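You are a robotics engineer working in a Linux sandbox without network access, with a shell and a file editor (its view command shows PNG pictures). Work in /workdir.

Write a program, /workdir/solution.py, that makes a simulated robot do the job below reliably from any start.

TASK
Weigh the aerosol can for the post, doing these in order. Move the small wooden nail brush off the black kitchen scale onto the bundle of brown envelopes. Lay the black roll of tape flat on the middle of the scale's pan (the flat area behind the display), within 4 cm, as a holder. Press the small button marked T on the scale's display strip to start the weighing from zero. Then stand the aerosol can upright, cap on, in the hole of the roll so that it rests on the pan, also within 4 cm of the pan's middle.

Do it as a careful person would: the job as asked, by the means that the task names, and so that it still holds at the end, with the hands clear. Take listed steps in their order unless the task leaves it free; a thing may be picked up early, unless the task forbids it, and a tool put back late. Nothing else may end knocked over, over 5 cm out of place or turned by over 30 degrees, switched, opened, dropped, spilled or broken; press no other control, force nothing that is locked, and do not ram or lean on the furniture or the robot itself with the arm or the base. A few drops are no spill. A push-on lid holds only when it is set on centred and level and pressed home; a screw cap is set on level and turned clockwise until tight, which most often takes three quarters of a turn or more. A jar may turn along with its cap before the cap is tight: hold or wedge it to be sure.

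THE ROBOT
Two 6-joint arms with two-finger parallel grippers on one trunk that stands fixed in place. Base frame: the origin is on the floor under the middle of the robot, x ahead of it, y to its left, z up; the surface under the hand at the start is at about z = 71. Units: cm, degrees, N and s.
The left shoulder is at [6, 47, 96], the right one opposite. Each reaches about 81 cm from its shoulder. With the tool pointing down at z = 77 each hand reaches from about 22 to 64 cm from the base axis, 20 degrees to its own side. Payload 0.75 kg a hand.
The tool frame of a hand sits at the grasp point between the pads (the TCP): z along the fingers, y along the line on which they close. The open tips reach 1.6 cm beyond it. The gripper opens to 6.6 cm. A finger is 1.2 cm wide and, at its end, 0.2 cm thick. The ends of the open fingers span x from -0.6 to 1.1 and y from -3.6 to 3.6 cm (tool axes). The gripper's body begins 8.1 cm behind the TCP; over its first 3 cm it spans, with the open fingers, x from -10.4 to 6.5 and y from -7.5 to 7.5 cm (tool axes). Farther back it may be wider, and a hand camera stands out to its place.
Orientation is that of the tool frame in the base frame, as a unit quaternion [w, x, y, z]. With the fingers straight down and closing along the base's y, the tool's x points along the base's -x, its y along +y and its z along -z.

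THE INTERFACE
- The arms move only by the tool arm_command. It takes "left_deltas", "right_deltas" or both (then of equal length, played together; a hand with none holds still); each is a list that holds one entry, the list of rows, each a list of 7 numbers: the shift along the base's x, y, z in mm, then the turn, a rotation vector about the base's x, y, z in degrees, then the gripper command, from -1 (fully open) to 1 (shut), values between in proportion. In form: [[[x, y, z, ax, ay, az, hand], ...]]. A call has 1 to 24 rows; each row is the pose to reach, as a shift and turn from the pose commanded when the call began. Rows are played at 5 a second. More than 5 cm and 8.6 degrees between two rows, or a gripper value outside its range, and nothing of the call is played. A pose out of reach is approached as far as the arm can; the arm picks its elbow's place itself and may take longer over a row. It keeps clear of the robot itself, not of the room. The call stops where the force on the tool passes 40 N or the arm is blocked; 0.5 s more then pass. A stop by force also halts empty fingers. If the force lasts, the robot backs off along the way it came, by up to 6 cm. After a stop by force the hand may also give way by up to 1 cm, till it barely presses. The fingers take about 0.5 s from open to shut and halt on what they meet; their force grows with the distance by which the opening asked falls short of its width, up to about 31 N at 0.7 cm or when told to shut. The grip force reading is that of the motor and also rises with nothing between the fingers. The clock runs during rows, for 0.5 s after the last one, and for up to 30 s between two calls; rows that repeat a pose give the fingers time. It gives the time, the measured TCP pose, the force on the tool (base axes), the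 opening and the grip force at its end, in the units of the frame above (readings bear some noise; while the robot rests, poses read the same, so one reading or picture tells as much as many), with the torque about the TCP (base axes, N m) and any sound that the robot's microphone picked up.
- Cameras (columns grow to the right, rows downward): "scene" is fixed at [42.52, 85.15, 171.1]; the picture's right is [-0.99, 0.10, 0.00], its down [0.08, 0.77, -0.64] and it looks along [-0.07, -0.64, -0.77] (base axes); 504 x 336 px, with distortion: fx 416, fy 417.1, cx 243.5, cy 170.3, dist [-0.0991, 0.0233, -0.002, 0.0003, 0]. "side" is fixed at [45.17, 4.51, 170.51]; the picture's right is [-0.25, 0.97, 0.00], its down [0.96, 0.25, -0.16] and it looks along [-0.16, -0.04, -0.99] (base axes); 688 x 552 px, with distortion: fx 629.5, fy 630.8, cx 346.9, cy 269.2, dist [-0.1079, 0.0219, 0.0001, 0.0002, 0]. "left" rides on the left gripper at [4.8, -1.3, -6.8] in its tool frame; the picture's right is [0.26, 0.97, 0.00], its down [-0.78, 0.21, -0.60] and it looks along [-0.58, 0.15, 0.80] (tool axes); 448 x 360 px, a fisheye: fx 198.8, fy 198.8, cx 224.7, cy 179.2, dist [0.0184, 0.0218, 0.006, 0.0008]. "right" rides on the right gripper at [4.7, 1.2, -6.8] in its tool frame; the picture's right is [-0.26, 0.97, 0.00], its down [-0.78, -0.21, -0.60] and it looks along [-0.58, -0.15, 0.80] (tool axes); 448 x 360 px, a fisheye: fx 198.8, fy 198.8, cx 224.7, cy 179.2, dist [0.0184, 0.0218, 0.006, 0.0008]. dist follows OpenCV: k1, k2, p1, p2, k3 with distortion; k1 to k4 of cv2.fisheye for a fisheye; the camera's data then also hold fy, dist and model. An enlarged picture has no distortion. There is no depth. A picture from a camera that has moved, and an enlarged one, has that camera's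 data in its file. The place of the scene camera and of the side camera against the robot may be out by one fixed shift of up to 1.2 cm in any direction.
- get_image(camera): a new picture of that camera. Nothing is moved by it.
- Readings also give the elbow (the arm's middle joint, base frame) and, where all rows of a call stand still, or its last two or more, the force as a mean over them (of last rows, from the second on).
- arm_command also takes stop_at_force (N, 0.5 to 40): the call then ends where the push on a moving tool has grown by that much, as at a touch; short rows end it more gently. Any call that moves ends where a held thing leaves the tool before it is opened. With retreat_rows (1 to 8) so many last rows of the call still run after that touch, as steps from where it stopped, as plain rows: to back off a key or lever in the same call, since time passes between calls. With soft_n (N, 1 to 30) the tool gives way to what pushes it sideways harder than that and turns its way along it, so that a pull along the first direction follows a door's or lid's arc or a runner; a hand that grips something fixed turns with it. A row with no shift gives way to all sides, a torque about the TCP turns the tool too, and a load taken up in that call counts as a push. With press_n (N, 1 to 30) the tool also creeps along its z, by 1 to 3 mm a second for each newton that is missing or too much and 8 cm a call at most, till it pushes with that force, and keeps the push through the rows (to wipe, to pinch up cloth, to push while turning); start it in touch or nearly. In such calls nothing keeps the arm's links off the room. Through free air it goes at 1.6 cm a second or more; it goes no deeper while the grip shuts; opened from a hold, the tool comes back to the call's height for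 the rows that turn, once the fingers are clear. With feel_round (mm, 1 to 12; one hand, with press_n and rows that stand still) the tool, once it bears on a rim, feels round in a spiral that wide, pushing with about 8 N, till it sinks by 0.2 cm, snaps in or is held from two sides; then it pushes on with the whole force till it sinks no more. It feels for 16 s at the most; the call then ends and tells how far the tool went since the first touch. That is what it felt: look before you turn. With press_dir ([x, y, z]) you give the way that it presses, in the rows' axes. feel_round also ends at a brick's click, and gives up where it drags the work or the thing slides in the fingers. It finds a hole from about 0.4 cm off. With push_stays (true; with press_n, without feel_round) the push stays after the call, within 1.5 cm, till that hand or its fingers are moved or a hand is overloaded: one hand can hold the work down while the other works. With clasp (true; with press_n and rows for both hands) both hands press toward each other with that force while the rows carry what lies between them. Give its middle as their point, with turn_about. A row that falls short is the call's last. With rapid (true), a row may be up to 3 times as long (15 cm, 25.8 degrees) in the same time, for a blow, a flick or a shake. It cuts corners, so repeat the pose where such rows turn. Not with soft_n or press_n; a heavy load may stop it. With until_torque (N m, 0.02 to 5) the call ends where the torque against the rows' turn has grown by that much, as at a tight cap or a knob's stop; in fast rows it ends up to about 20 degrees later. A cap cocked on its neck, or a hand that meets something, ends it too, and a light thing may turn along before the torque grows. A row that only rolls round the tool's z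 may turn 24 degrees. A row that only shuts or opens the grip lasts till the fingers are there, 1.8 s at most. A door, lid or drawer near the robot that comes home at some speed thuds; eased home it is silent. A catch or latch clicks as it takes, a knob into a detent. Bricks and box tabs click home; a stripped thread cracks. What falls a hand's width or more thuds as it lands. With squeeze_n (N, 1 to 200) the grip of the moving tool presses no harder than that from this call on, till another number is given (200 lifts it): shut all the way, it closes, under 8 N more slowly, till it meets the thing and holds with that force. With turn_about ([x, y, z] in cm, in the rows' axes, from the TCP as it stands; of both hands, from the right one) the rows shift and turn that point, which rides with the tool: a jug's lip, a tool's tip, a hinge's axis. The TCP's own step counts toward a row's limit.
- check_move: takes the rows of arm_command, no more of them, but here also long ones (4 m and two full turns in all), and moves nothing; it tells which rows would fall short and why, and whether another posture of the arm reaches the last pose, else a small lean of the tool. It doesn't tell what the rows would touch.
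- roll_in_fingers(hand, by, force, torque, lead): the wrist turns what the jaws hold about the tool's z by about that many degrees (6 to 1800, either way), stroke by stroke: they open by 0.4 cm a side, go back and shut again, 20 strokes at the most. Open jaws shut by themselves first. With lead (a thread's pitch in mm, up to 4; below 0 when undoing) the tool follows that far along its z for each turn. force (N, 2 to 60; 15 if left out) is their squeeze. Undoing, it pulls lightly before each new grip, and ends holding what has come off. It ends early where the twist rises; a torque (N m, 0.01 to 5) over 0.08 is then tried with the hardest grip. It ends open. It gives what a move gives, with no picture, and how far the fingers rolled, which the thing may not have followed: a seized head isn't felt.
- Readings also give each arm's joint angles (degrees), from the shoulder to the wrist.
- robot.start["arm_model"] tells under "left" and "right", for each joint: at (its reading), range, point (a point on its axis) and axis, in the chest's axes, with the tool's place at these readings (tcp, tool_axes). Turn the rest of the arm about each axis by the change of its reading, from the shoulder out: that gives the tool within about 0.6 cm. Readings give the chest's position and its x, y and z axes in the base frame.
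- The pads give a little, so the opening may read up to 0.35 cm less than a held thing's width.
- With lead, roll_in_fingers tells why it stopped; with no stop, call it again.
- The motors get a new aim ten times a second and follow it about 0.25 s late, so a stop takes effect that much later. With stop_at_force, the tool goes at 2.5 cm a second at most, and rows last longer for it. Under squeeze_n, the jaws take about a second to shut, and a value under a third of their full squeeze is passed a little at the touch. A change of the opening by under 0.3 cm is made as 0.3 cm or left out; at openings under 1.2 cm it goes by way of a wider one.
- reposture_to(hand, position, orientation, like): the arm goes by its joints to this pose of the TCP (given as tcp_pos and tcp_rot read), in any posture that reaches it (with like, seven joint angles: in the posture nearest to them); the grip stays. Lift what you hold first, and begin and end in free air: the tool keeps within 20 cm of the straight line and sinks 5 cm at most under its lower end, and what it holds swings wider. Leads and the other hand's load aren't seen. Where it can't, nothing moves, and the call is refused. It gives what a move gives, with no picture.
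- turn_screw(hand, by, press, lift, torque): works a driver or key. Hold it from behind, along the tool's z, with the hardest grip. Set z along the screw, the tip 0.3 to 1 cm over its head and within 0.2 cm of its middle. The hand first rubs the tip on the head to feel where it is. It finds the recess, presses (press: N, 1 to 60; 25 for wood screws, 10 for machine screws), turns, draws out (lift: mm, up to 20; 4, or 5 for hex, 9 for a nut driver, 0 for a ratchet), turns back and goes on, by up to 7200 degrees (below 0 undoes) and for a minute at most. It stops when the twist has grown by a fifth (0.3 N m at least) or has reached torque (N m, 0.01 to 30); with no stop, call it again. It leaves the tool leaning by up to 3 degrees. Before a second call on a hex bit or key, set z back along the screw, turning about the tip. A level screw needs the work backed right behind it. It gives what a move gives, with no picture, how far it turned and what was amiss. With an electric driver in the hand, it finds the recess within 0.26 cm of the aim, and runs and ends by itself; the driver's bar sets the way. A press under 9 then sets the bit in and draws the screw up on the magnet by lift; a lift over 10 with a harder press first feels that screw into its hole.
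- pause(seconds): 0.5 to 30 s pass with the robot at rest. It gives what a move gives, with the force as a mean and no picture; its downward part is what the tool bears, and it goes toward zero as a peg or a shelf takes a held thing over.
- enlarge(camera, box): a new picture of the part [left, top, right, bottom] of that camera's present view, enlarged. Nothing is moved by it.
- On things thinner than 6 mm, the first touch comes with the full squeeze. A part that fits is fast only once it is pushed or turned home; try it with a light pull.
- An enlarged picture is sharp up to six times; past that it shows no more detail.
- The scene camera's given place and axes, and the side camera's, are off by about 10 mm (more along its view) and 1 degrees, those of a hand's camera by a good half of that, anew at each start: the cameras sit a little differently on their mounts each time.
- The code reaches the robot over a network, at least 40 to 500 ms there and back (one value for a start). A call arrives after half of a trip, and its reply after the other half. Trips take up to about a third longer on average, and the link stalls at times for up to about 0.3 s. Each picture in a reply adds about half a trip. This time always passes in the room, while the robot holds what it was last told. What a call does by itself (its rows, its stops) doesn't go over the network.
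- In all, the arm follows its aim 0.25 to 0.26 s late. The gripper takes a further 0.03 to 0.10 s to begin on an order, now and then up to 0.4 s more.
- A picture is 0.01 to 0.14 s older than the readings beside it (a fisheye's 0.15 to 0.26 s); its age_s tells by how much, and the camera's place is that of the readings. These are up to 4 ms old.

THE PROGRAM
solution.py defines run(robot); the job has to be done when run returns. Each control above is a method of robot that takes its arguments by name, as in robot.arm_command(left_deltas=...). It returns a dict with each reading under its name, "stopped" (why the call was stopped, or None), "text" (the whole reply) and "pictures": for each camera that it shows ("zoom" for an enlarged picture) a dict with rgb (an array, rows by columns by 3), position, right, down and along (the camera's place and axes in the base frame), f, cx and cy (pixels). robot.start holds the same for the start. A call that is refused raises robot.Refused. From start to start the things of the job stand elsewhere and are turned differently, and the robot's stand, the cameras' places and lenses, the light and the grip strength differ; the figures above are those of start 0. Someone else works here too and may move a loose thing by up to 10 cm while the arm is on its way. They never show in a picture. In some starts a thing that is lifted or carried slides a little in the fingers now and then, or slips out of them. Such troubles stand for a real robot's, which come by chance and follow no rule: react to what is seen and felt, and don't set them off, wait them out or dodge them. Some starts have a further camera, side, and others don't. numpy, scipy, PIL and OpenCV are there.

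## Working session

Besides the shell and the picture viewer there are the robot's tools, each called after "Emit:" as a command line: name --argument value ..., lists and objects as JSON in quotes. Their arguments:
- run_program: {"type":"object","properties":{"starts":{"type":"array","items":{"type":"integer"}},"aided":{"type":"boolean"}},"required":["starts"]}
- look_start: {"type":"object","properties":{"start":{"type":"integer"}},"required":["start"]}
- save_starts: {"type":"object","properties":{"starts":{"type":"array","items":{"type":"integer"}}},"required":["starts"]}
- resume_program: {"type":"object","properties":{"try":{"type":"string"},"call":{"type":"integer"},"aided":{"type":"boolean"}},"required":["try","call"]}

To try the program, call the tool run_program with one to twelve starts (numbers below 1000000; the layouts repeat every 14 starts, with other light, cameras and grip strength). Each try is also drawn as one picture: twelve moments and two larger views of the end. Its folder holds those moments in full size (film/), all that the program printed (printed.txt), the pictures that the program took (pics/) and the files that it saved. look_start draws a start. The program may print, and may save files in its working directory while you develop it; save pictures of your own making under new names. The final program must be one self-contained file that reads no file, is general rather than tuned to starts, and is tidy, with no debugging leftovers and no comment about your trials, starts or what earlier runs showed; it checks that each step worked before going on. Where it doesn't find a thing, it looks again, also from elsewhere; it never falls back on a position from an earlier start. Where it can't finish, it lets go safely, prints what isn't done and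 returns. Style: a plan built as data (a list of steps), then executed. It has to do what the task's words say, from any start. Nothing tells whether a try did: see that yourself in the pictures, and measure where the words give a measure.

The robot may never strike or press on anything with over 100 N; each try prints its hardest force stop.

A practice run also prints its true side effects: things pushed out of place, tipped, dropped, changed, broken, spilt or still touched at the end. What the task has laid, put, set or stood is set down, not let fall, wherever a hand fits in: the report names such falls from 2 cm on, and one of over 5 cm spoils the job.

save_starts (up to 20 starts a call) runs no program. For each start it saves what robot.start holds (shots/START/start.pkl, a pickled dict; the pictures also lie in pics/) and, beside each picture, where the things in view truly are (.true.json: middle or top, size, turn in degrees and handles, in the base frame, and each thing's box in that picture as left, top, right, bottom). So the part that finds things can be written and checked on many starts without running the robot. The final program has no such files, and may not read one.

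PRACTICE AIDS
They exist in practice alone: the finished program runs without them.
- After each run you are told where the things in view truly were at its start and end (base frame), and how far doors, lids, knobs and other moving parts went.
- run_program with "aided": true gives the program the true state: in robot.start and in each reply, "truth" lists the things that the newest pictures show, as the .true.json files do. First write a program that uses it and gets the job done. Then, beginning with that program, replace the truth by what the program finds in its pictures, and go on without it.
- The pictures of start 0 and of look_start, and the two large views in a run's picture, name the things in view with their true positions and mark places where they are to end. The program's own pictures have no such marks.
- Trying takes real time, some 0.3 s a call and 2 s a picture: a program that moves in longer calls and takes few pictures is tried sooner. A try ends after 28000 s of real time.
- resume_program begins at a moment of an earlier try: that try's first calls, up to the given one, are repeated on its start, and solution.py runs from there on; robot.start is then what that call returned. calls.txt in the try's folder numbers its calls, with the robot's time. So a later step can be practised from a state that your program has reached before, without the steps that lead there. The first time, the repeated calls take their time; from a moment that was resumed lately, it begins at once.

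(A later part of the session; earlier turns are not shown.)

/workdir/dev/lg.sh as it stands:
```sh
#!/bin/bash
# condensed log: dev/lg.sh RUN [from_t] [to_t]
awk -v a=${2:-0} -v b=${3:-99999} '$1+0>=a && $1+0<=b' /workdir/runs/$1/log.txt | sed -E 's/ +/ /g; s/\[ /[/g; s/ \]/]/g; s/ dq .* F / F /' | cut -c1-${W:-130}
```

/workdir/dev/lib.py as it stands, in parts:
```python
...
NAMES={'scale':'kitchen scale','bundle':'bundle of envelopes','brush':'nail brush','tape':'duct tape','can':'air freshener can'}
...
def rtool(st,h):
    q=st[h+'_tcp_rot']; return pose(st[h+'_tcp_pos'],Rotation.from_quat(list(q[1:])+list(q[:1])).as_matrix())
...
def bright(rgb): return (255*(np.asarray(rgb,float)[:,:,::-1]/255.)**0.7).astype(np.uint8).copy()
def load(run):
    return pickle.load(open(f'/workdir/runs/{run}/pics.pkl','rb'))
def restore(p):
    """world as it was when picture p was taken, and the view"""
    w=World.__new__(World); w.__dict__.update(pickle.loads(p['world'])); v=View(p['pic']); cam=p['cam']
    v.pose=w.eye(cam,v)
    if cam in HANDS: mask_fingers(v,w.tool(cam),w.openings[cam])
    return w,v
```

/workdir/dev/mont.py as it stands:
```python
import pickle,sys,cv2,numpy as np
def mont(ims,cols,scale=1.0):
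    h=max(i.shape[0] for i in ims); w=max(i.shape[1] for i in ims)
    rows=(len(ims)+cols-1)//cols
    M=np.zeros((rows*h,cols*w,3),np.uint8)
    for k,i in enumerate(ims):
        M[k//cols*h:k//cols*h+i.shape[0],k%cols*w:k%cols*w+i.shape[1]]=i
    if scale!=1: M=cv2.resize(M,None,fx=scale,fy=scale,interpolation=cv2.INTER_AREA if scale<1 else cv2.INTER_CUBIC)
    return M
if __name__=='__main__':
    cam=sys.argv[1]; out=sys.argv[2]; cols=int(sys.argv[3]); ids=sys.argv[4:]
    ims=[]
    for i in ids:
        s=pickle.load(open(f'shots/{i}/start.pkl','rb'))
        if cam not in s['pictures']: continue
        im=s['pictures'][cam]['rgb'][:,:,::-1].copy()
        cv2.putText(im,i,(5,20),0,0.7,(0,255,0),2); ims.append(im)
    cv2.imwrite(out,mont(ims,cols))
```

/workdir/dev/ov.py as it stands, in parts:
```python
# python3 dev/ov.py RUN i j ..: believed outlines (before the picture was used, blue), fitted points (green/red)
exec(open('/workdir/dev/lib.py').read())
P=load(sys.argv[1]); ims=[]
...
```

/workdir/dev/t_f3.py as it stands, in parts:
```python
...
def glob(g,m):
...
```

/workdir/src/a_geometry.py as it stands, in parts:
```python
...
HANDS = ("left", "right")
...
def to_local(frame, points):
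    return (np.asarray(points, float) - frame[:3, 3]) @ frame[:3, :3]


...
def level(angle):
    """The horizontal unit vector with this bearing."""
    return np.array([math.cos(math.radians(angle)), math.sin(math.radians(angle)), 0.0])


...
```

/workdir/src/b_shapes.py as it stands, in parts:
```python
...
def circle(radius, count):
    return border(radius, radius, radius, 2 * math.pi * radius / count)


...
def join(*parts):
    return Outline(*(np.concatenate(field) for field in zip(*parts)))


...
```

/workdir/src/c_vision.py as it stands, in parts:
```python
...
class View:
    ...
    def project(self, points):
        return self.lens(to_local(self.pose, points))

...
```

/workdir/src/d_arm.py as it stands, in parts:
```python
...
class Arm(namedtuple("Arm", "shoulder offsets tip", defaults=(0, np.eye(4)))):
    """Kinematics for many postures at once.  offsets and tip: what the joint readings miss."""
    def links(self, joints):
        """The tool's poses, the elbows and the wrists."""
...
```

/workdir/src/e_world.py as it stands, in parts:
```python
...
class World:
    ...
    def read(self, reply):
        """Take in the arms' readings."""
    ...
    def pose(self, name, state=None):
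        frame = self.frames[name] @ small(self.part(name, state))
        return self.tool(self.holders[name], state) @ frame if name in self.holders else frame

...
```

View /tmp/m.png

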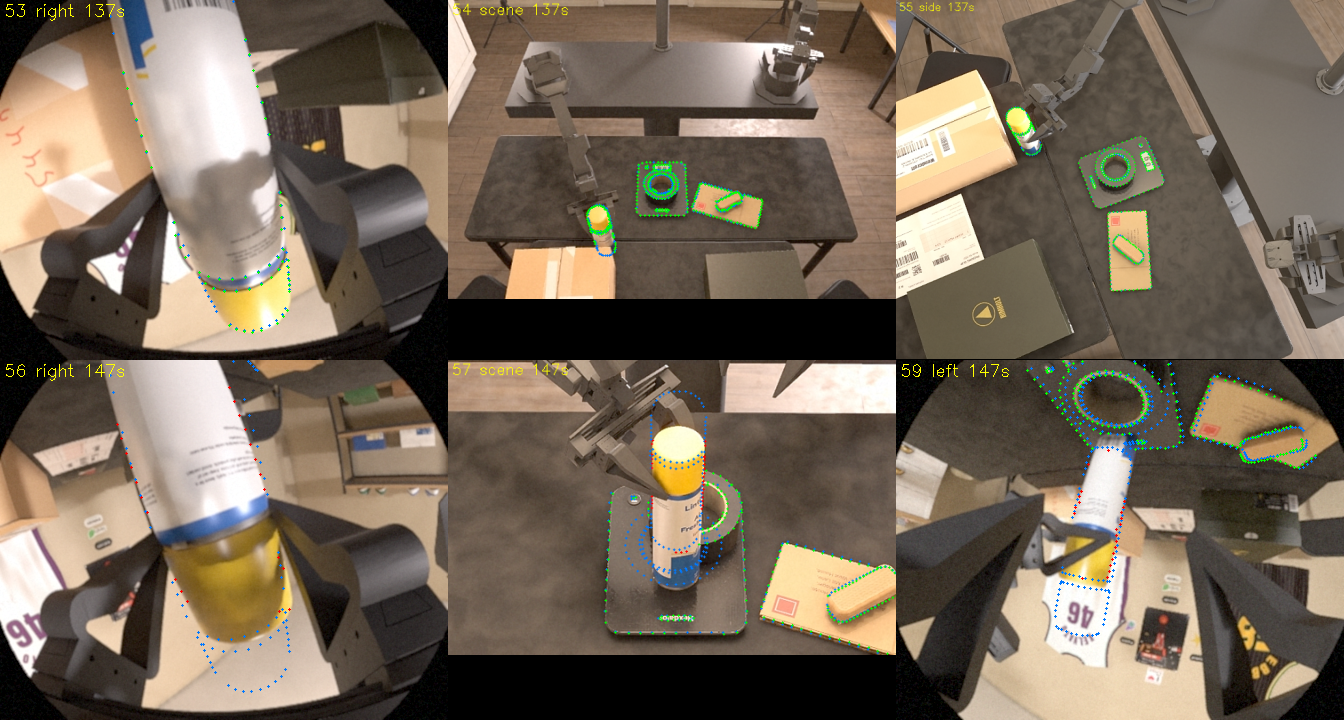

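```bash
cd /workdir && cat > dev/slides.py <<'EOF'
# held things: shift in the tool frame between calls (truth)
exec(open('dev/lib.py').read())
for run in sorted(sum((glob.glob('runs/'+a+'*') for a in sys.argv[1:]),[])):
    if not os.path.exists(run+'/moves.pkl'): continue
    C=pickle.load(open(run+'/calls.pkl','rb')); last={}; out=[]
    for i,(n,kw,r) in enumerate(C):
        if 'left_tcp_pos' not in r: continue
        T={t['name']:t for t in r.get('truth',[])}
        for h in HANDS:
            if r[h+'_finger_force']<15: last.pop(h,None); continue
            tool=rtool(r,h)
            near=[k for k in ('brush','tape','can') if NAMES[k] in T and np.linalg.norm(T[NAMES[k]]['centre']-tool[:3,3])<9]
            if r[h+'_opening']<0.5:
                if h in last: out.append(f"{last[h][0]} OUT#{i+1} t+{r['t']-last[h][2]:.0f}"); last.pop(h)
                continue
            if not near: continue
            k=min(near,key=lambda k:np.linalg.norm(T[NAMES[k]]['centre']-tool[:3,3])); t=T[NAMES[k]]; p=to_local(tool,t['centre'])
            if h in last and last[h][0]==k and (np.linalg.norm(p-last[h][1])>.55 or abs(t['tilt']-last[h][3])>3): out.append(f"{k}#{i+1} t+{r['t']-last[h][2]:.0f} {((p-last[h][1])@tool[:3,:3].T).round(1)} tilt {last[h][3]}->{t['tilt']}")
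            last[h]=(k,p,last[h][2] if h in last else r['t'],t['tilt'])
    print(run[5:],'; '.join(out))
EOF
python3 dev/slides.py 006 008 009 010 011 | cut -c1-330
```

```text
008_start1 brush#38 t+9 [-0.9  0.1 -0.2] tilt 1->2; tape#60 t+8 [-0.  -0.3  0.1] tilt 0->4
009_start10 tape#59 t+9 [-0.6  0.8  0.5] tilt 1->3
009_start11 tape#82 t+8 [0.6 0.6 0.1] tilt 1->2
009_start12 tape#58 t+9 [ 0.4 -0.2 -0.4] tilt 1->2; can#105 t+8 [ 0.3 -0.  -0.5] tilt 1->0
009_start13 tape#62 t+8 [ 0.3  0.2 -0.2] tilt 1->6; tape#109 t+2 [-0.1 -0.  -2.1] tilt 0->0
009_start2 brush#34 t+8 [-0.1 -0.3  0.5] tilt 1->3; tape#59 t+8 [-0.4  1.2  0.5] tilt 0->1
009_start3 tape#71 t+10 [ 0.3 -0.1 -0.3] tilt 1->68; tape#72 t+12 [0.  0.1 0. ] tilt 68->74; tape#73 t+15 [0.3 1.1 0. ] tilt 74->27; tape#74 t+20 [ 0.3 -0.3  0.4] tilt 27->2
009_start4 brush#45 t+7 [-0.2 -0.5  0. ] tilt 0->1
009_start5 brush OUT#29 t+2; brush#47 t+9 [1.2 0.3 0.2] tilt 1->2
009_start6 tape#61 t+8 [-0.3 -0.6 -0.4] tilt 1->3
009_start7 brush#33 t+10 [-0.1 -0.   0.1] tilt 1->5
009_start8 tape#67 t+9 [-0.5  0.1  0.3] tilt 0->2
009_start9 can#101 t+2 [-0.2 -0.1 -2.4] tilt 0->0
010_start13 brush#37 t+8 [ 0.4 -0.1 -0.7] tilt 0->3; tape#61 t+8 [ 0.5  0.5 -0.2] tilt 0->6
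011_start15 brush#39 t+8 [0.4 0.4 0.1] tilt 1->2
011_start16 brush#36 t+8 [-0.3 -0.4  0.3] tilt 0->2; tape#60 t+8 [-0.6  1.  -0.1] tilt 0->4; can#105 t+8 [ 0.6  0.5 -5.5] tilt 0->7; can#122 t+31 [-0.6 -0.4  0.1] tilt 7->5; can#124 t+36 [ 0.1  0.5 -0.3] tilt 5->2; can#134 t+45 [-0.7 -0.5  0. ] tilt 2->2; can#146 t+59 [-0.6 -0.6  0.1] tilt 2->4; can#148 t+64 [ 0.5  0.4 -0.1] til
011_start17 tape#60 t+2 [ 1.   0.5 -0.3] tilt 0->16; tape#64 t+9 [ 0.3  0.  -0.3] tilt 16->86; tape#66 t+13 [0.4 1.3 0.1] tilt 89->12; tape#67 t+18 [ 0.3 -0.5  0.3] tilt 12->9; can#116 t+8 [-0.3 -0.6  0.2] tilt 1->1
011_start18 brush#91 t+6 [-0.1 -0.1  0. ] tilt 1->9; brush#95 t+12 [-0.   0.1  0.1] tilt 6->0
011_start19 brush#39 t+9 [1.3 0.4 0.5] tilt 0->2
011_start20 tape OUT#61 t+7; tape#81 t+8 [ 0.5 -0.3 -0.3] tilt 0->3
011_start21 can#102 t+2 [-0.3 -0.1 -2.3] tilt 0->0
011_start22 tape#69 t+7 [-0.5  0.  -0.3] tilt 0->3; can#112 t+2 [-0.2 -0.  -2.1] tilt 0->0; can#116 t+9 [-0.8 -0.  -0.1] tilt 0->1
011_start23 tape#61 t+7 [-0.5  0.1 -0.8] tilt 0->8; tape#65 t+12 [0.1 0.1 0.1] tilt 8->3; can#103 t+3 [-0.  -0.1 -2.1] tilt 0->0
011_start24 tape#64 t+8 [-0.6  0.6  0.4] tilt 0->2
011_start25 brush OUT#35 t+2; tape#81 t+9 [-0.4  0.5  0.1] tilt 0->5; can#125 t+8 [ 0.1  0.2 -1.1] tilt 1->1; brush#169 t+12 [-0.1 -0.   0. ] tilt 6->2
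011_start26 brush#154 t+6 [-0.1 -0.  -0. ] tilt 0->4; brush#220 t+5 [-0.1 -0.  -0. ] tilt 1->9; brush#224 t+11 [-0.1  0.1  0.2] tilt 7->0
```

```bash
cd /workdir && W=140 dev/lg.sh 011_start17 72 103 | grep -v 'bundle\|scale\|brush\| can '; echo; W=140 dev/lg.sh 011_start21 122 150 | grep -v 'bundle\|scale\|brush\| tape '
```

```text
 73.8 #55 right at [34.27 -20.61 77.12] miss [-0.12 -0.09 -0.24] F [-5.5, -7.3, 9.4] op 6.59
 75.8 #57 right at [36.46 -18.91 74.26] miss [0. -0.08 -0.11] F [-7.1, -5.6, 9.1] op 6.59
 75.8 put tape [39.21 -22.8 71.04] right
 77.6 #59 right grip 0 2.38 31.9
 79.5 #60 right at [36.43 -18.92 76.6] miss [-0.19 -0.11 -0.22] F [6.0, 6.6, -17.4] op 2.04
 79.5 p30 right tape None 0.23/0.34 [39.16 -22.82 73.37] err [-0.71 -0.3 0.37] tilt 1/16
 79.5 == survey
 79.5 p31 scene tape True 0.58/0.76 [39.07 -22.77 73.51] err [-0.83 -0.41 0.51] tilt 3/16
 79.5 p32 side tape True 0.48/0.71 [39.12 -22.64 73.34] err [-0.75 -0.23 0.34] tilt 5/16
 79.5 == set_down right
 87.7 #65 right at [40.64 -36.4 131.4] miss [1.12 0.89 -0.12] F [1.5, 3.0, -9.7] op 2.04
 90.4 flip right [16.5 -36.4 127.1 -1.3 74. 1.6]
 97.5 #68 right at [43.3 5.76 76.84] miss [-0.72 -0.87 -1.52] F [-11.2, -14.4, 9.0] op 2.04
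 97.5 p33 right tape None 0.29/0.44 [47.83 3.91 73.77] err [-0.35 -0.56 -0.03] tilt 1/10
 99.5 #70 right at [43.83 6.56 77.38] miss [-0.21 -0.02 -0.96] F [-17.4, -19.9, 2.9] op 2.04
 101.3 #71 right at [44.16 6.7 78.19] miss [0.12 0.12 -0.16] F [15.0, 19.2, -12.8] op 2.04
 101.3 p34 right tape None 0.36/0.46 [48.53 4.99 75.11] err [-0.35 -0.53 0.01] tilt 1/11

 123.2 #95 right at [56.36 -27.15 83.93] miss [0.07 0.05 -0.] F [-10.3, -4.8, 6.1] op 6.6
 123.2 p50 right can True 0.76/0.92 [61.26 -25.37 70.94] err [0.53 -0.06 -0.01] tilt 0/0
 125.2 #97 right at [58.72 -26.27 83.06] miss [0.05 0.02 -0.14] F [-10.7, -5.6, 7.6] op 6.6
 125.2 p51 right can True 0.76/0.90 [61.24 -25.37 70.94] err [0.51 -0.06 -0.01] tilt 0/0
 127.4 #99 right at [61.08 -25.42 82.24] miss [-0.09 -0.02 -0.19] F [-11.5, -5.2, 6.3] op 6.6
 127.4 p52 right can True 0.77/0.86 [61.25 -25.37 70.94] err [0.51 -0.07 -0.01] tilt 0/0
 127.4 put can [61.25 -25.37 70.94] right
 128.8 #101 right grip 0 5.51 33.1
 131.3 #102 right at [61.22 -25.47 84.52] miss [0.1 -0.06 -0.22] F [12.7, 3.7, -14.6] op 5.41
 131.3 p53 right can True 0.54/0.74 [60.71 -25.67 71.91] err [0.42 -0.18 0.86] tilt 1/0
 131.3 == survey
 131.3 put can [61.06 -25.6 70.89] right
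 131.3 p54 scene can True 1.01/0.94 [61.06 -25.66 70.84] err [0.52 -0.33 -0.21] tilt 1/0
 131.3 p55 side can True 1.04/0.91 [60.97 -25.53 70.96] err [0.5 -0.09 -0.09] tilt 0/0
 131.3 == set_down right
 137.1 #106 right at [44.68 -4.95 93.19] miss [0.27 -0.13 -0.63] F [11.8, 10.4, -11.1] op 5.28
 137.1 == view_from left
 140.9 #107 left at [39.18 5.66 96.18] miss [0.06 0.03 -1.37] F [-10.3, 13.7, -2.3] op 6.6
 140.9 p56 right can True 0.62/0.72 [44.15 -5.26 79.53] err [0.51 0.07 -0.02] tilt 2/2
 140.9 p57 scene can True 0.79/0.91 [44.04 -5.19 79.66] err [0.41 0.11 0.11] tilt 2/2
 140.9 p58 side can True 0.59/0.78 [44.02 -5.19 79.67] err [0.41 0.14 0.11] tilt 2/2
 140.9 p59 left can True 0.84/0.90 [43.99 -5.24 79.59] err [0.37 0.11 -0.06] tilt 1/2
 144.5 #112 right at [44.7 -4.38 92.68] miss [-0.01 -0.06 0.24] F [-9.6, -11.3, -0.5] op 5.28
 144.5 p60 right can True 0.63/0.72 [44.27 -4.96 78.95] err [0.34 0.03 -0.] tilt 1/1
 144.5 p61 left can True 0.84/0.90 [44.27 -5.11 78.88] err [0.34 -0.03 -0.07] tilt 1/1
 147.2 #115 right at [44.63 -4.26 89.69] miss [-0.11 -0.02 -0.09] F [-7.5, -8.5, 4.2] op 5.28
 147.2 p62 right can True 0.64/0.72 [44. -4.92 75.96] err [0.29 -0.1 -0.09] tilt 0/0
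 147.2 p63 left can True 0.82/0.85 [44.07 -5.01 75.91] err [0.38 -0.14 -0.14] tilt 0/0
 149.7 #118 right at [44.56 -4.09 87.74] miss [-0.14 0.1 -0.04] F [-8.4, -8.5, 4.5] op 5.28
 149.7 p64 right can True 0.67/0.72 [43.88 -4.84 74.03] err [0.32 -0.06 -0.12] tilt 0/1
 149.7 p65 left can True 0.89/0.82 [43.94 -4.97 74.01] err [0.39 -0.11 -0.14] tilt 0/1
```

```bash
cd /workdir && for r in 18 25 26; do echo "-- $r"; grep '====' runs/011_start$r/log.txt | tr -s ' ' | tr '\n' ';' | cut -c1-400; echo; done; grep -n 'brush' runs/011_start18/log.txt | awk '$2>=50 && $2<=130' | sed -E 's/ +/ /g; s/\[ /[/g; s/ \]/]/g' | cut -c1-120 | tail -22
```

```text
-- 18
 0.0 ==== prepare; 20.8 ==== move brush; 56.7 ==== move tape; 95.5 ==== move brush; 138.3 ==== tare; 161.6 ==== move can; 220.0 ==== move brush; 258.5 ==== withdraw;

-- 25
 0.0 ==== prepare; 22.0 ==== move brush; 58.7 ==== move brush; 92.0 ==== move tape; 132.3 ==== tare; 156.8 ==== move can; 218.1 ==== move brush; 258.8 ==== withdraw; 263.2 ==== move brush; 298.9 ==== withdraw;

-- 26
 0.0 ==== prepare; 19.1 ==== move brush; 53.9 ==== move tape; 87.2 ==== move brush; 124.4 ==== tare; 153.1 ==== tare; 181.0 ==== move brush; 209.4 ==== tare; 236.5 ==== move brush; 265.2 ==== move brush; 292.7 ==== tare; 320.6 ==== tare; 362.6 ==== move can; 448.8 ==== move brush; 514.3 ==== withdraw; 518.3 ==== withdraw;

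153: 77.7 put brush [47.93 31.1 71.8] 
154: 77.7 p32 side brush True 0.80/1.00 [47.78 31.12 72.57] err [-0.28 -0.05 0.13] tilt 12/0
170: 95.5 ==== move brush
171: 95.5 == pick brush
172: 95.5 == close_in brush
178: 95.5 p36 scene brush True 0.89/1.00 [47.93 31.08 73.08] err [-0.21 -0.12 0.65] tilt 12/0
183: 95.5 p37 side brush True 0.91/1.00 [47.93 31.1 73.03] err [-0.21 -0.1 0.6] tilt 12/0
191: 106.3 p38 scene brush True 0.93/0.80 [48. 31.09 73.05] err [-0.18 -0.11 0.62] tilt 11/0
197: 106.3 p40 left brush False 0.57/1.00 [47.99 31.1 73.05] err [-0.19 -0.1 0.62] tilt 11/0
198: 106.3 == find brush
199: 106.3 p41 scene brush True 0.94/0.80 [48.01 31.08 73.04] err [-0.19 -0.09 0.61] tilt 10/0
205: 106.3 p42 scene brush True 0.93/0.80 [48.05 31.05 73.03] err [-0.17 -0.1 0.6] tilt 9/0
216: 112.6 p44 scene brush True 1.01/0.80 [48.08 31.02 73.02] err [-0.16 -0.11 0.61] tilt 8/0
222: 112.6 put brush [47.94 31.4 72.4] 
223: 112.6 put brush [47.94 31.4 71.91] 
224: 112.6 p46 left brush True 0.75/1.00 [47.82 31.38 72.13] err [-0.33 0.14 -0.31] tilt 12/0
227: 117.0 p47 left brush True 0.60/1.00 [47.76 31.42 72.02] err [-0.4 0.2 -0.42] tilt 12/0
230: 119.7 p48 left brush True 0.70/0.85 [47.73 31.43 72.09] err [-0.43 0.2 -0.34] tilt 12/0
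231: 119.7 put brush [47.73 31.43 72.09] left
235: 124.4 p49 left brush True 0.73/0.72 [47.87 31.53 74.6] err [-0.37 0.05 0.08] tilt 10/1
241: 124.4 p50 scene brush True 1.05/0.37 [47.81 31.57 74.67] err [-0.44 0.1 0.14] tilt 9/1
249: 128.3 p52 left brush True 0.65/0.74 [47.92 30.56 75.96] err [-0.42 0.09 0.46] tilt 5/9
```

```bash
cd /workdir && grep 'brush' runs/011_start26/log.txt | grep -B3 -A1 'put brush' | sed -E 's/ +/ /g; s/\[ /[/g; s/ \]/]/g' | cut -c1-120 | sed -n 8,48p
```

```text
 38.6 p17 left brush True 1.04/0.65 [35.04 1.47 75.36] err [-0.72 -0.09 0.16] tilt 2/0
--
 38.6 p19 side brush True 0.88/0.24 [35.19 1.38 75.28] err [-0.56 -0.18 -0.02] tilt 2/0
 44.7 p20 left brush True 0.73/0.65 [45.7 31.95 76.19] err [-0.51 -0.17 0.09] tilt 1/2
 47.5 p21 left brush True 0.81/0.63 [46.01 31.85 73.38] err [-0.35 -0.32 -0.22] tilt 2/1
 49.8 put brush [45.67 32.02 72.4] 
 53.9 p22 left brush True 0.71/1.00 [45.58 32.04 72.4] err [-0.42 -0.36 -0.] tilt 0/0
 53.9 p23 scene brush True 0.52/0.78 [45.52 32.1 72.42] err [-0.48 -0.3 0.02] tilt 0/0
 53.9 p24 side brush True 0.73/0.46 [45.59 32.17 72.44] err [-0.42 -0.23 0.04] tilt 0/0
 62.5 put brush [45.69 32.02 72.4] 
 62.5 put brush [45.69 32.02 71.99] 
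 62.5 p25 scene brush True 0.61/1.00 [46.54 32.24 73.26] err [0.18 -0.35 0.81] tilt 14/0
--
 87.2 p37 side brush False 0.31/1.00 [48.05 32.17 75.33] err [1.61 -0.4 2.86] tilt 16/0
 96.9 p38 scene brush True 0.83/1.00 [48.05 32.18 75.34] err [1.62 -0.38 2.88] tilt 16/0
 96.9 p39 side brush None 0.55/0.63 [48.05 32.19 75.35] err [1.62 -0.38 2.88] tilt 16/0
 96.9 put brush [46.22 32.46 72.4] 
 96.9 put brush [46.22 32.46 70.89] 
 96.9 p40 left brush True 0.68/1.00 [46.25 32.41 70.81] err [0.23 0.06 -1.59] tilt 2/0
--
 102.2 p44 side brush True 0.71/0.83 [45.85 32.46 71.53] err [-0.04 -0.13 -0.88] tilt 7/0
 102.2 p45 left brush True 0.78/1.00 [45.96 32.45 71.73] err [-0.02 -0.15 -0.68] tilt 7/0
 105.9 p46 left brush True 0.83/1.00 [46.02 32.41 71.83] err [0.01 -0.16 -0.58] tilt 6/0
 108.2 put brush [45.87 32.46 72.4] 
 108.2 p47 left brush True 0.78/1.00 [45.81 32.26 72.38] err [-0.19 -0.14 -0.02] tilt 0/0
 108.2 put brush [45.81 32.26 72.38] left
 112.1 p48 left brush True 0.94/0.67 [45.87 32.01 75.34] err [-0.22 -0.05 0.44] tilt 1/1
 112.1 p50 side brush True 0.89/0.26 [45.9 32.02 75.32] err [-0.18 -0.04 0.32] tilt 1/1
 115.3 p51 left brush True 0.93/0.67 [46.12 31.98 75.36] err [-0.22 -0.1 0.26] tilt 2/2
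 117.9 p52 left brush True 0.75/0.70 [45.56 32.27 73.27] err [-0.25 -0.13 -0.03] tilt 0/3
 120.3 put brush [46.05 32.04 72.4] 
 124.4 put brush [46.37 32.19 72.4] 
 124.4 p53 left brush True 0.77/1.00 [46.05 32.12 72.38] err [-0.25 -0.08 -0.02] tilt 0/0
 124.4 put brush [45.69 31.68 72.4] 
 124.4 put brush [45.69 31.68 71.44] 
 124.4 p54 scene brush True 0.68/0.70 [45.61 31.57 71.39] err [-0.84 -0.43 -1.03] tilt 9/0
--
 181.0 p73 side brush False 0.36/1.00 [46.26 32. 72.19] err [-0.3 -0.29 -0.23] tilt 9/0
 186.5 p74 scene brush True 0.71/0.98 [46.25 32. 72.2] err [-0.3 -0.29 -0.22] tilt 9/0
 186.5 p75 side brush True 0.79/0.50 [46.29 31.96 72.28] err [-0.26 -0.3 -0.13] tilt 9/0
 186.5 put brush [46.6 32.31 72.4] 
```

```bash
cd /workdir && cat > dev/crop.py <<'EOF'
# python3 dev/crop.py NAME RUN:i RUN:i ... : crops round the true place of a thing; true outline not drawn, fit points drawn on the right copy
exec(open('/workdir/dev/lib.py').read())
name=sys.argv[1]; ims=[]; cache={}
for a in sys.argv[2:]:
    run,i=a.split(':'); P=cache.setdefault(run,None) or load(run); cache[run]=P; p=P[int(i)]; w,v=restore(p)
    c=np.array(p['truth'][NAMES[name]]['centre']); px=v.project(c); r=int(max(14,8*v.picture['f']/np.linalg.norm(c-v.pose[:3,3])))
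    M=np.array([[110/r,0,110-110/r*px[0]],[0,110/r,110-110/r*px[1]]]); im=cv2.warpAffine(bright(v.rgb),M,(220,220),flags=cv2.INTER_CUBIC); im2=im.copy()
    if name in p['marks']:
        for x,y in p['marks'][name][1]@M[:,:2].T+M[:,2]: cv2.circle(im2,(int(x),int(y)),1,(0,255,0),-1)
    cv2.putText(im,f"{run[9:]}:{i} {p['cam']}",(2,12),0,.45,(0,255,255),1); ims.append(np.hstack([im,im2]))
cv2.imwrite('/tmp/m.png',mont(ims,3))
EOF
python3 dev/crop.py brush 011_start26:22 011_start26:25 011_start26:37 011_start26:40 011_start26:46 011_start26:54 011_start18:32 011_start18:36 011_start18:40 011_start18:46 011_start18:47 011_start18:48
```

```text
(no output)
```

View /tmp/m.png

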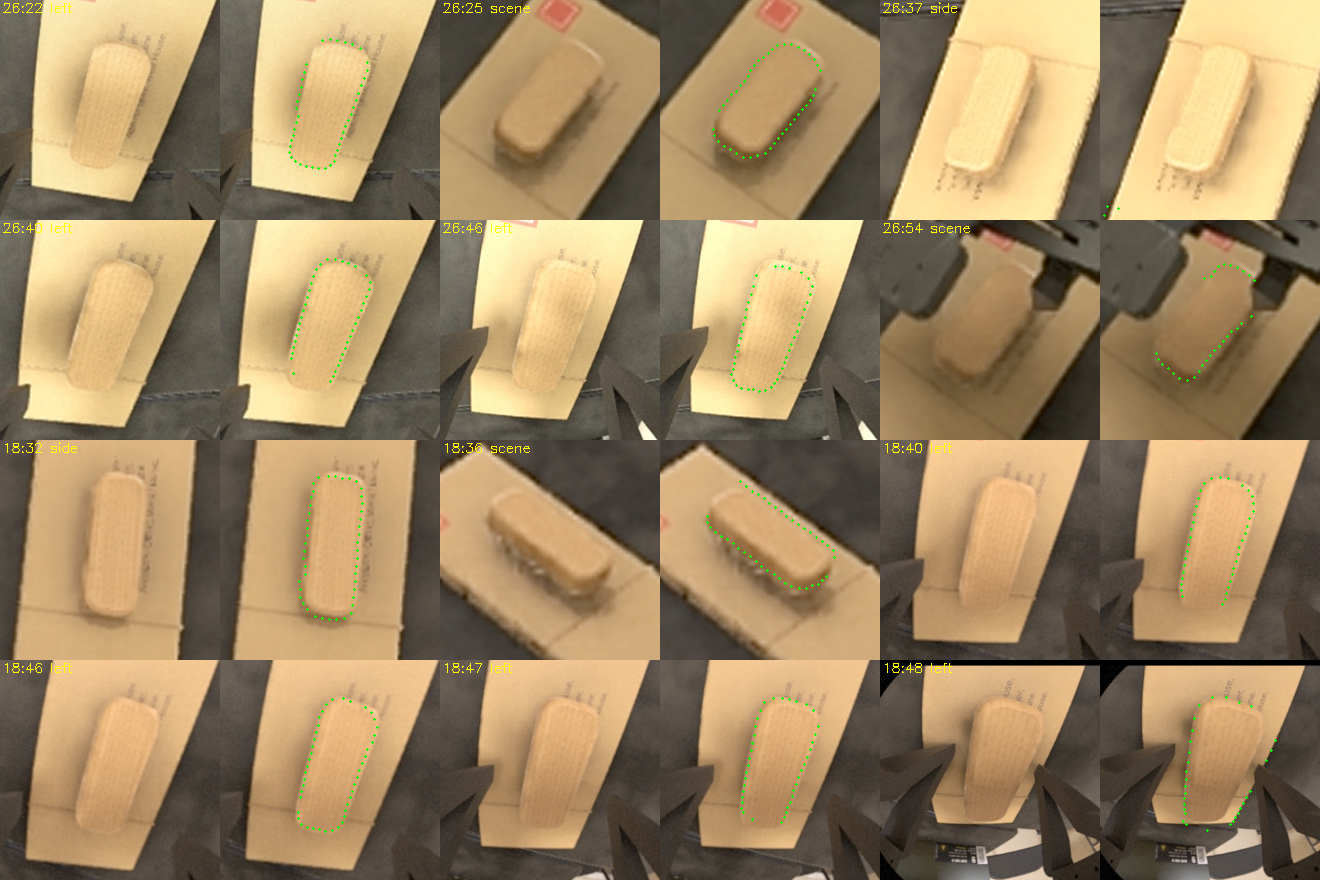

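```bash
cd /workdir && W=140 dev/lg.sh 011_start23 70 92 | grep -v 'bundle\|brush\| can '
```

```text
 70.5 #48 right at [35.07 -26.54 81.11] miss [-0.45 -0.41 -0.66] F [-5.1, -4.3, 4.7] op 6.61
 70.5 p25 scene scale True 1.27/1.00 [42.39 -4.75 70.95] err [0.39 0.25 -0.05] tilt 0/0
 70.5 p25 scene tape True 0.68/0.99 [33.25 -21.93 71.05] err [0.66 0.19 0.05] tilt 0/0
 70.5 p26 side scale True 1.25/1.00 [42.39 -4.75 70.95] err [0.39 0.24 -0.05] tilt 0/0
 70.5 p26 side tape True 1.16/0.83 [33.25 -21.92 71.05] err [0.66 0.19 0.05] tilt 0/0
 70.5 p27 right scale True 0.92/0.21 [42.41 -4.76 70.95] err [0.41 0.23 -0.05] tilt 0/0
 70.5 p27 right tape True 1.52/0.82 [33.22 -21.91 71.04] err [0.64 0.2 0.04] tilt 0/0
 74.5 #52 right at [35.78 -25.84 78.49] miss [0.27 0.27 0.24] F [1.9, 2.4, 6.4] op 6.61
 74.5 p28 right tape True 1.53/0.76 [33.24 -21.91 71.04] err [0.65 0.21 0.04] tilt 0/0
 77.0 #54 right at [35.38 -26.21 74.19] miss [-0.13 -0.1 -0.07] F [-1.3, -1.9, 4.7] op 6.61
 77.0 p29 right tape True 1.41/0.50 [33.23 -21.9 71.04] err [0.65 0.21 0.04] tilt 0/0
 77.0 put tape [33.23 -21.9 71.04] right
 78.9 #56 right grip 0 1.91 32.2
 81.0 #57 right at [35.2 -26.36 76.39] miss [-0.11 -0.07 -0.23] F [2.2, 1.1, -14.1] op 1.91
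 81.0 p30 right tape True 1.18/0.33 [33.07 -22.06 73.28] err [0.61 0.26 -0.02] tilt 1/0
 81.0 == survey
 81.0 p31 scene scale True 1.25/1.00 [42.4 -4.74 70.95] err [0.41 0.26 -0.05] tilt 0/0
 81.0 p31 scene tape True 0.59/0.57 [33.06 -22.02 73.26] err [0.6 0.3 -0.04] tilt 1/0
 81.0 p32 side scale True 1.25/1.00 [42.4 -4.75 70.95] err [0.4 0.25 -0.05] tilt 0/0
 81.0 p32 side tape True 0.93/0.69 [33.11 -22.02 73.29] err [0.65 0.31 -0.01] tilt 1/0
 81.0 == set_down right
 86.3 #61 right at [43.12 -9.74 77.67] miss [-0.01 -0.29 -0.79] F [-8.9, -9.2, 5.5] op 1.77
 86.3 p33 right tape True 0.90/0.45 [44.34 -5.32 73.99] err [1.04 -0.04 0.39] tilt 2/8
 88.7 #63 right at [43.26 -8.99 77.72] miss [0.31 0.3 0.25] F [13.1, 13.6, -7.3] op 1.74
 88.7 p34 right tape True 0.97/0.48 [44.3 -4.41 73.91] err [1.01 0.07 0.21] tilt 3/8
 91.4 #65 right at [43.13 -8.97 77.08] miss [0.14 0.32 0.85] F [11.2, 10.4, -3.6] op 1.74
 91.4 == release right
 91.4 put tape [44.38 -4.35 72.8] 
```

```bash
cd /workdir && python3 dev/t_mv.py 011 2>&1 | cut -c1-260 | sed -n '1,3p;8p'; cat > dev/t_mv2.py <<'EOF'
exec(open('dev/lib.py').read())
rows=[]
for run in sorted(glob.glob('runs/'+sys.argv[1]+'*')):
    M=pickle.load(open(run+'/moves.pkl','rb')); C=pickle.load(open(run+'/calls.pkl','rb')); prev={}
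    for h,goal,q,sl,n,load_ in M:
        A=Arm(np.zeros(3))
        if h in prev and C[n-1][0]=='arm_command':
            d=A.tool(goal)[:3,3]-A.tool(prev[h])[:3,3]; e=A.tool(q)[:3,3]-A.tool(goal)[:3,3]
            rows.append((np.linalg.norm(d),d[2],e[2],np.hypot(*e[:2]),bool(load_),*(q-goal)[1:3],*np.sign(sl[1:3]),*(goal-prev[h])[1:3],A.tool(goal)[2,3]+96))
        prev[h]=q
R=np.array(rows)
for nm,m in (('tiny',R[:,0]<1.2),('short down',(R[:,0]>=1.2)&(R[:,0]<6)&(R[:,1]<0)),('short up',(R[:,0]>=1.2)&(R[:,0]<6)&(R[:,1]>0)),('mid',(R[:,0]>=6)&(R[:,0]<12)),('long low',(R[:,0]>=12)&(R[:,-1]<100)&(R[:,4]==0)),('long load',(R[:,0]>=12)&(R[:,4]==1))):
    print(nm,m.sum(),'ez',np.percentile(R[m,2],(3,25,50,75,97)),'exy',np.percentile(R[m,3],(50,90,100)))
m=(R[:,0]>=12)&(R[:,-1]<100)
for j in (0,1):
    for s in (-1,1): k=m&(R[:,7+j]==s); print('joint',j+1,'dir',s,k.sum(),np.percentile(R[k,5+j],(5,25,50,75,95)),'corr with size',np.corrcoef(R[k,5+j],R[k,9+j])[0,1].round(2))
EOF
python3 dev/t_mv2.py 011
```

```text
numpy/_core/fromnumeric.py:3860: RuntimeWarning: Mean of empty slice.
  return _methods._mean(a, axis=axis, dtype=dtype,
numpy/_core/_methods.py:144: RuntimeWarning: invalid value encountered in scalar divide
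  arrmean = um.true_divide(arrmean, div, out=arrmean,
tiny 73 ez [-0.29 -0.07 -0.02  0.1   0.32] exy [0.12 0.24 0.44]
short down 258 ez [-0.32 -0.1   0.02  0.15  0.73] exy [0.13 0.32 1.09]
short up 86 ez [-2.55 -0.33 -0.15 -0.02  0.3 ] exy [0.15 0.46 1.03]
mid 81 ez [-0.65 -0.09  0.11  0.33  0.97] exy [0.31 0.5  0.66]
long low 64 ez [-1.99 -1.38 -1.08 -0.49  0.41] exy [0.5  0.84 0.95]
long load 38 ez [-1.5  -1.15 -0.31  0.49  1.18] exy [0.43 0.71 1.43]
joint 1 dir -1 18 [-1.33 -0.59 -0.37 -0.27  0.51] corr with size 0.27
joint 1 dir 1 83 [0.03 0.53 1.06 1.49 2.  ] corr with size 0.51
joint 2 dir -1 41 [-1.71 -0.18  0.19  0.5   1.04] corr with size 0.28
joint 2 dir 1 60 [-0.69 -0.34  0.05  0.52  1.22] corr with size -0.46
```

```bash
cd /workdir && cat > dev/t_mv3.py <<'EOF'
exec(open('dev/lib.py').read())
rows=[]; A=Arm(np.zeros(3))
def feats(q):
    t,e,w=A.links(q); r=level(q[0]); return np.array([e[0]@r,(w[0]-e[0])@r,(t[0,:3,3]-w[0])@r])
for run in sorted(glob.glob('runs/'+sys.argv[1]+'*')):
    M=pickle.load(open(run+'/moves.pkl','rb')); C=pickle.load(open(run+'/calls.pkl','rb')); prev={}
    for h,goal,q,sl,n,load_ in M:
        if h in prev and C[n-1][0]=='arm_command' and not any(c[0]=='reposture_to' for c in C[prev[h][2]:n]):
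            q0,s0,_=prev[h]
            if np.abs(goal-q0).max()>8: rows.append((*(feats(goal)-feats(q0)),*(np.sign(sl)-np.sign(s0))[1:3],*(sl-s0)[1:3],*(q-goal)[1:3],*(goal-q0)[1:3]))
        prev[h]=(q,sl,n)
R=np.array(rows); print(len(R))
for j in (0,1):
    y=R[:,7+j]
    for nm,X in (('wrist reach',np.c_[R[:,0]+R[:,1]]),('parts',R[:,:3]),('reach+dslack',np.c_[R[:,0]+R[:,1],R[:,5+j]]),('parts+dslack',np.c_[R[:,:3],R[:,5+j]]),('+dq',np.c_[R[:,:3],R[:,5+j],R[:,9+j]])):
        c=np.linalg.lstsq(X,y,rcond=None)[0]; print('joint',j+1,nm,np.array2string(c,precision=4),'rms %.2f -> %.2f'%(np.sqrt((y**2).mean()),(y-X@c).std()))
EOF
python3 dev/t_mv3.py 011
```

```text
294
joint 1 wrist reach [0.0186] rms 0.85 -> 0.72
joint 1 parts [0.0292 0.1311 0.03  ] rms 0.85 -> 0.55
joint 1 reach+dslack [0.0164 0.0726] rms 0.85 -> 0.72
joint 1 parts+dslack [0.0278 0.1289 0.0271 0.038 ] rms 0.85 -> 0.55
joint 1 +dq [ 0.1291  0.141   0.0296  0.0757 -0.0491] rms 0.85 -> 0.55
joint 2 wrist reach [0.0438] rms 1.05 -> 0.64
joint 2 parts [ 0.0408 -0.0154  0.0297] rms 1.05 -> 0.60
joint 2 reach+dslack [0.0453 0.2371] rms 1.05 -> 0.63
joint 2 parts+dslack [ 0.0401 -0.0185  0.0308 -0.0741] rms 1.05 -> 0.61
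joint 2 +dq [ 0.0264 -0.0475  0.0322 -0.068  -0.0082] rms 1.05 -> 0.61
```

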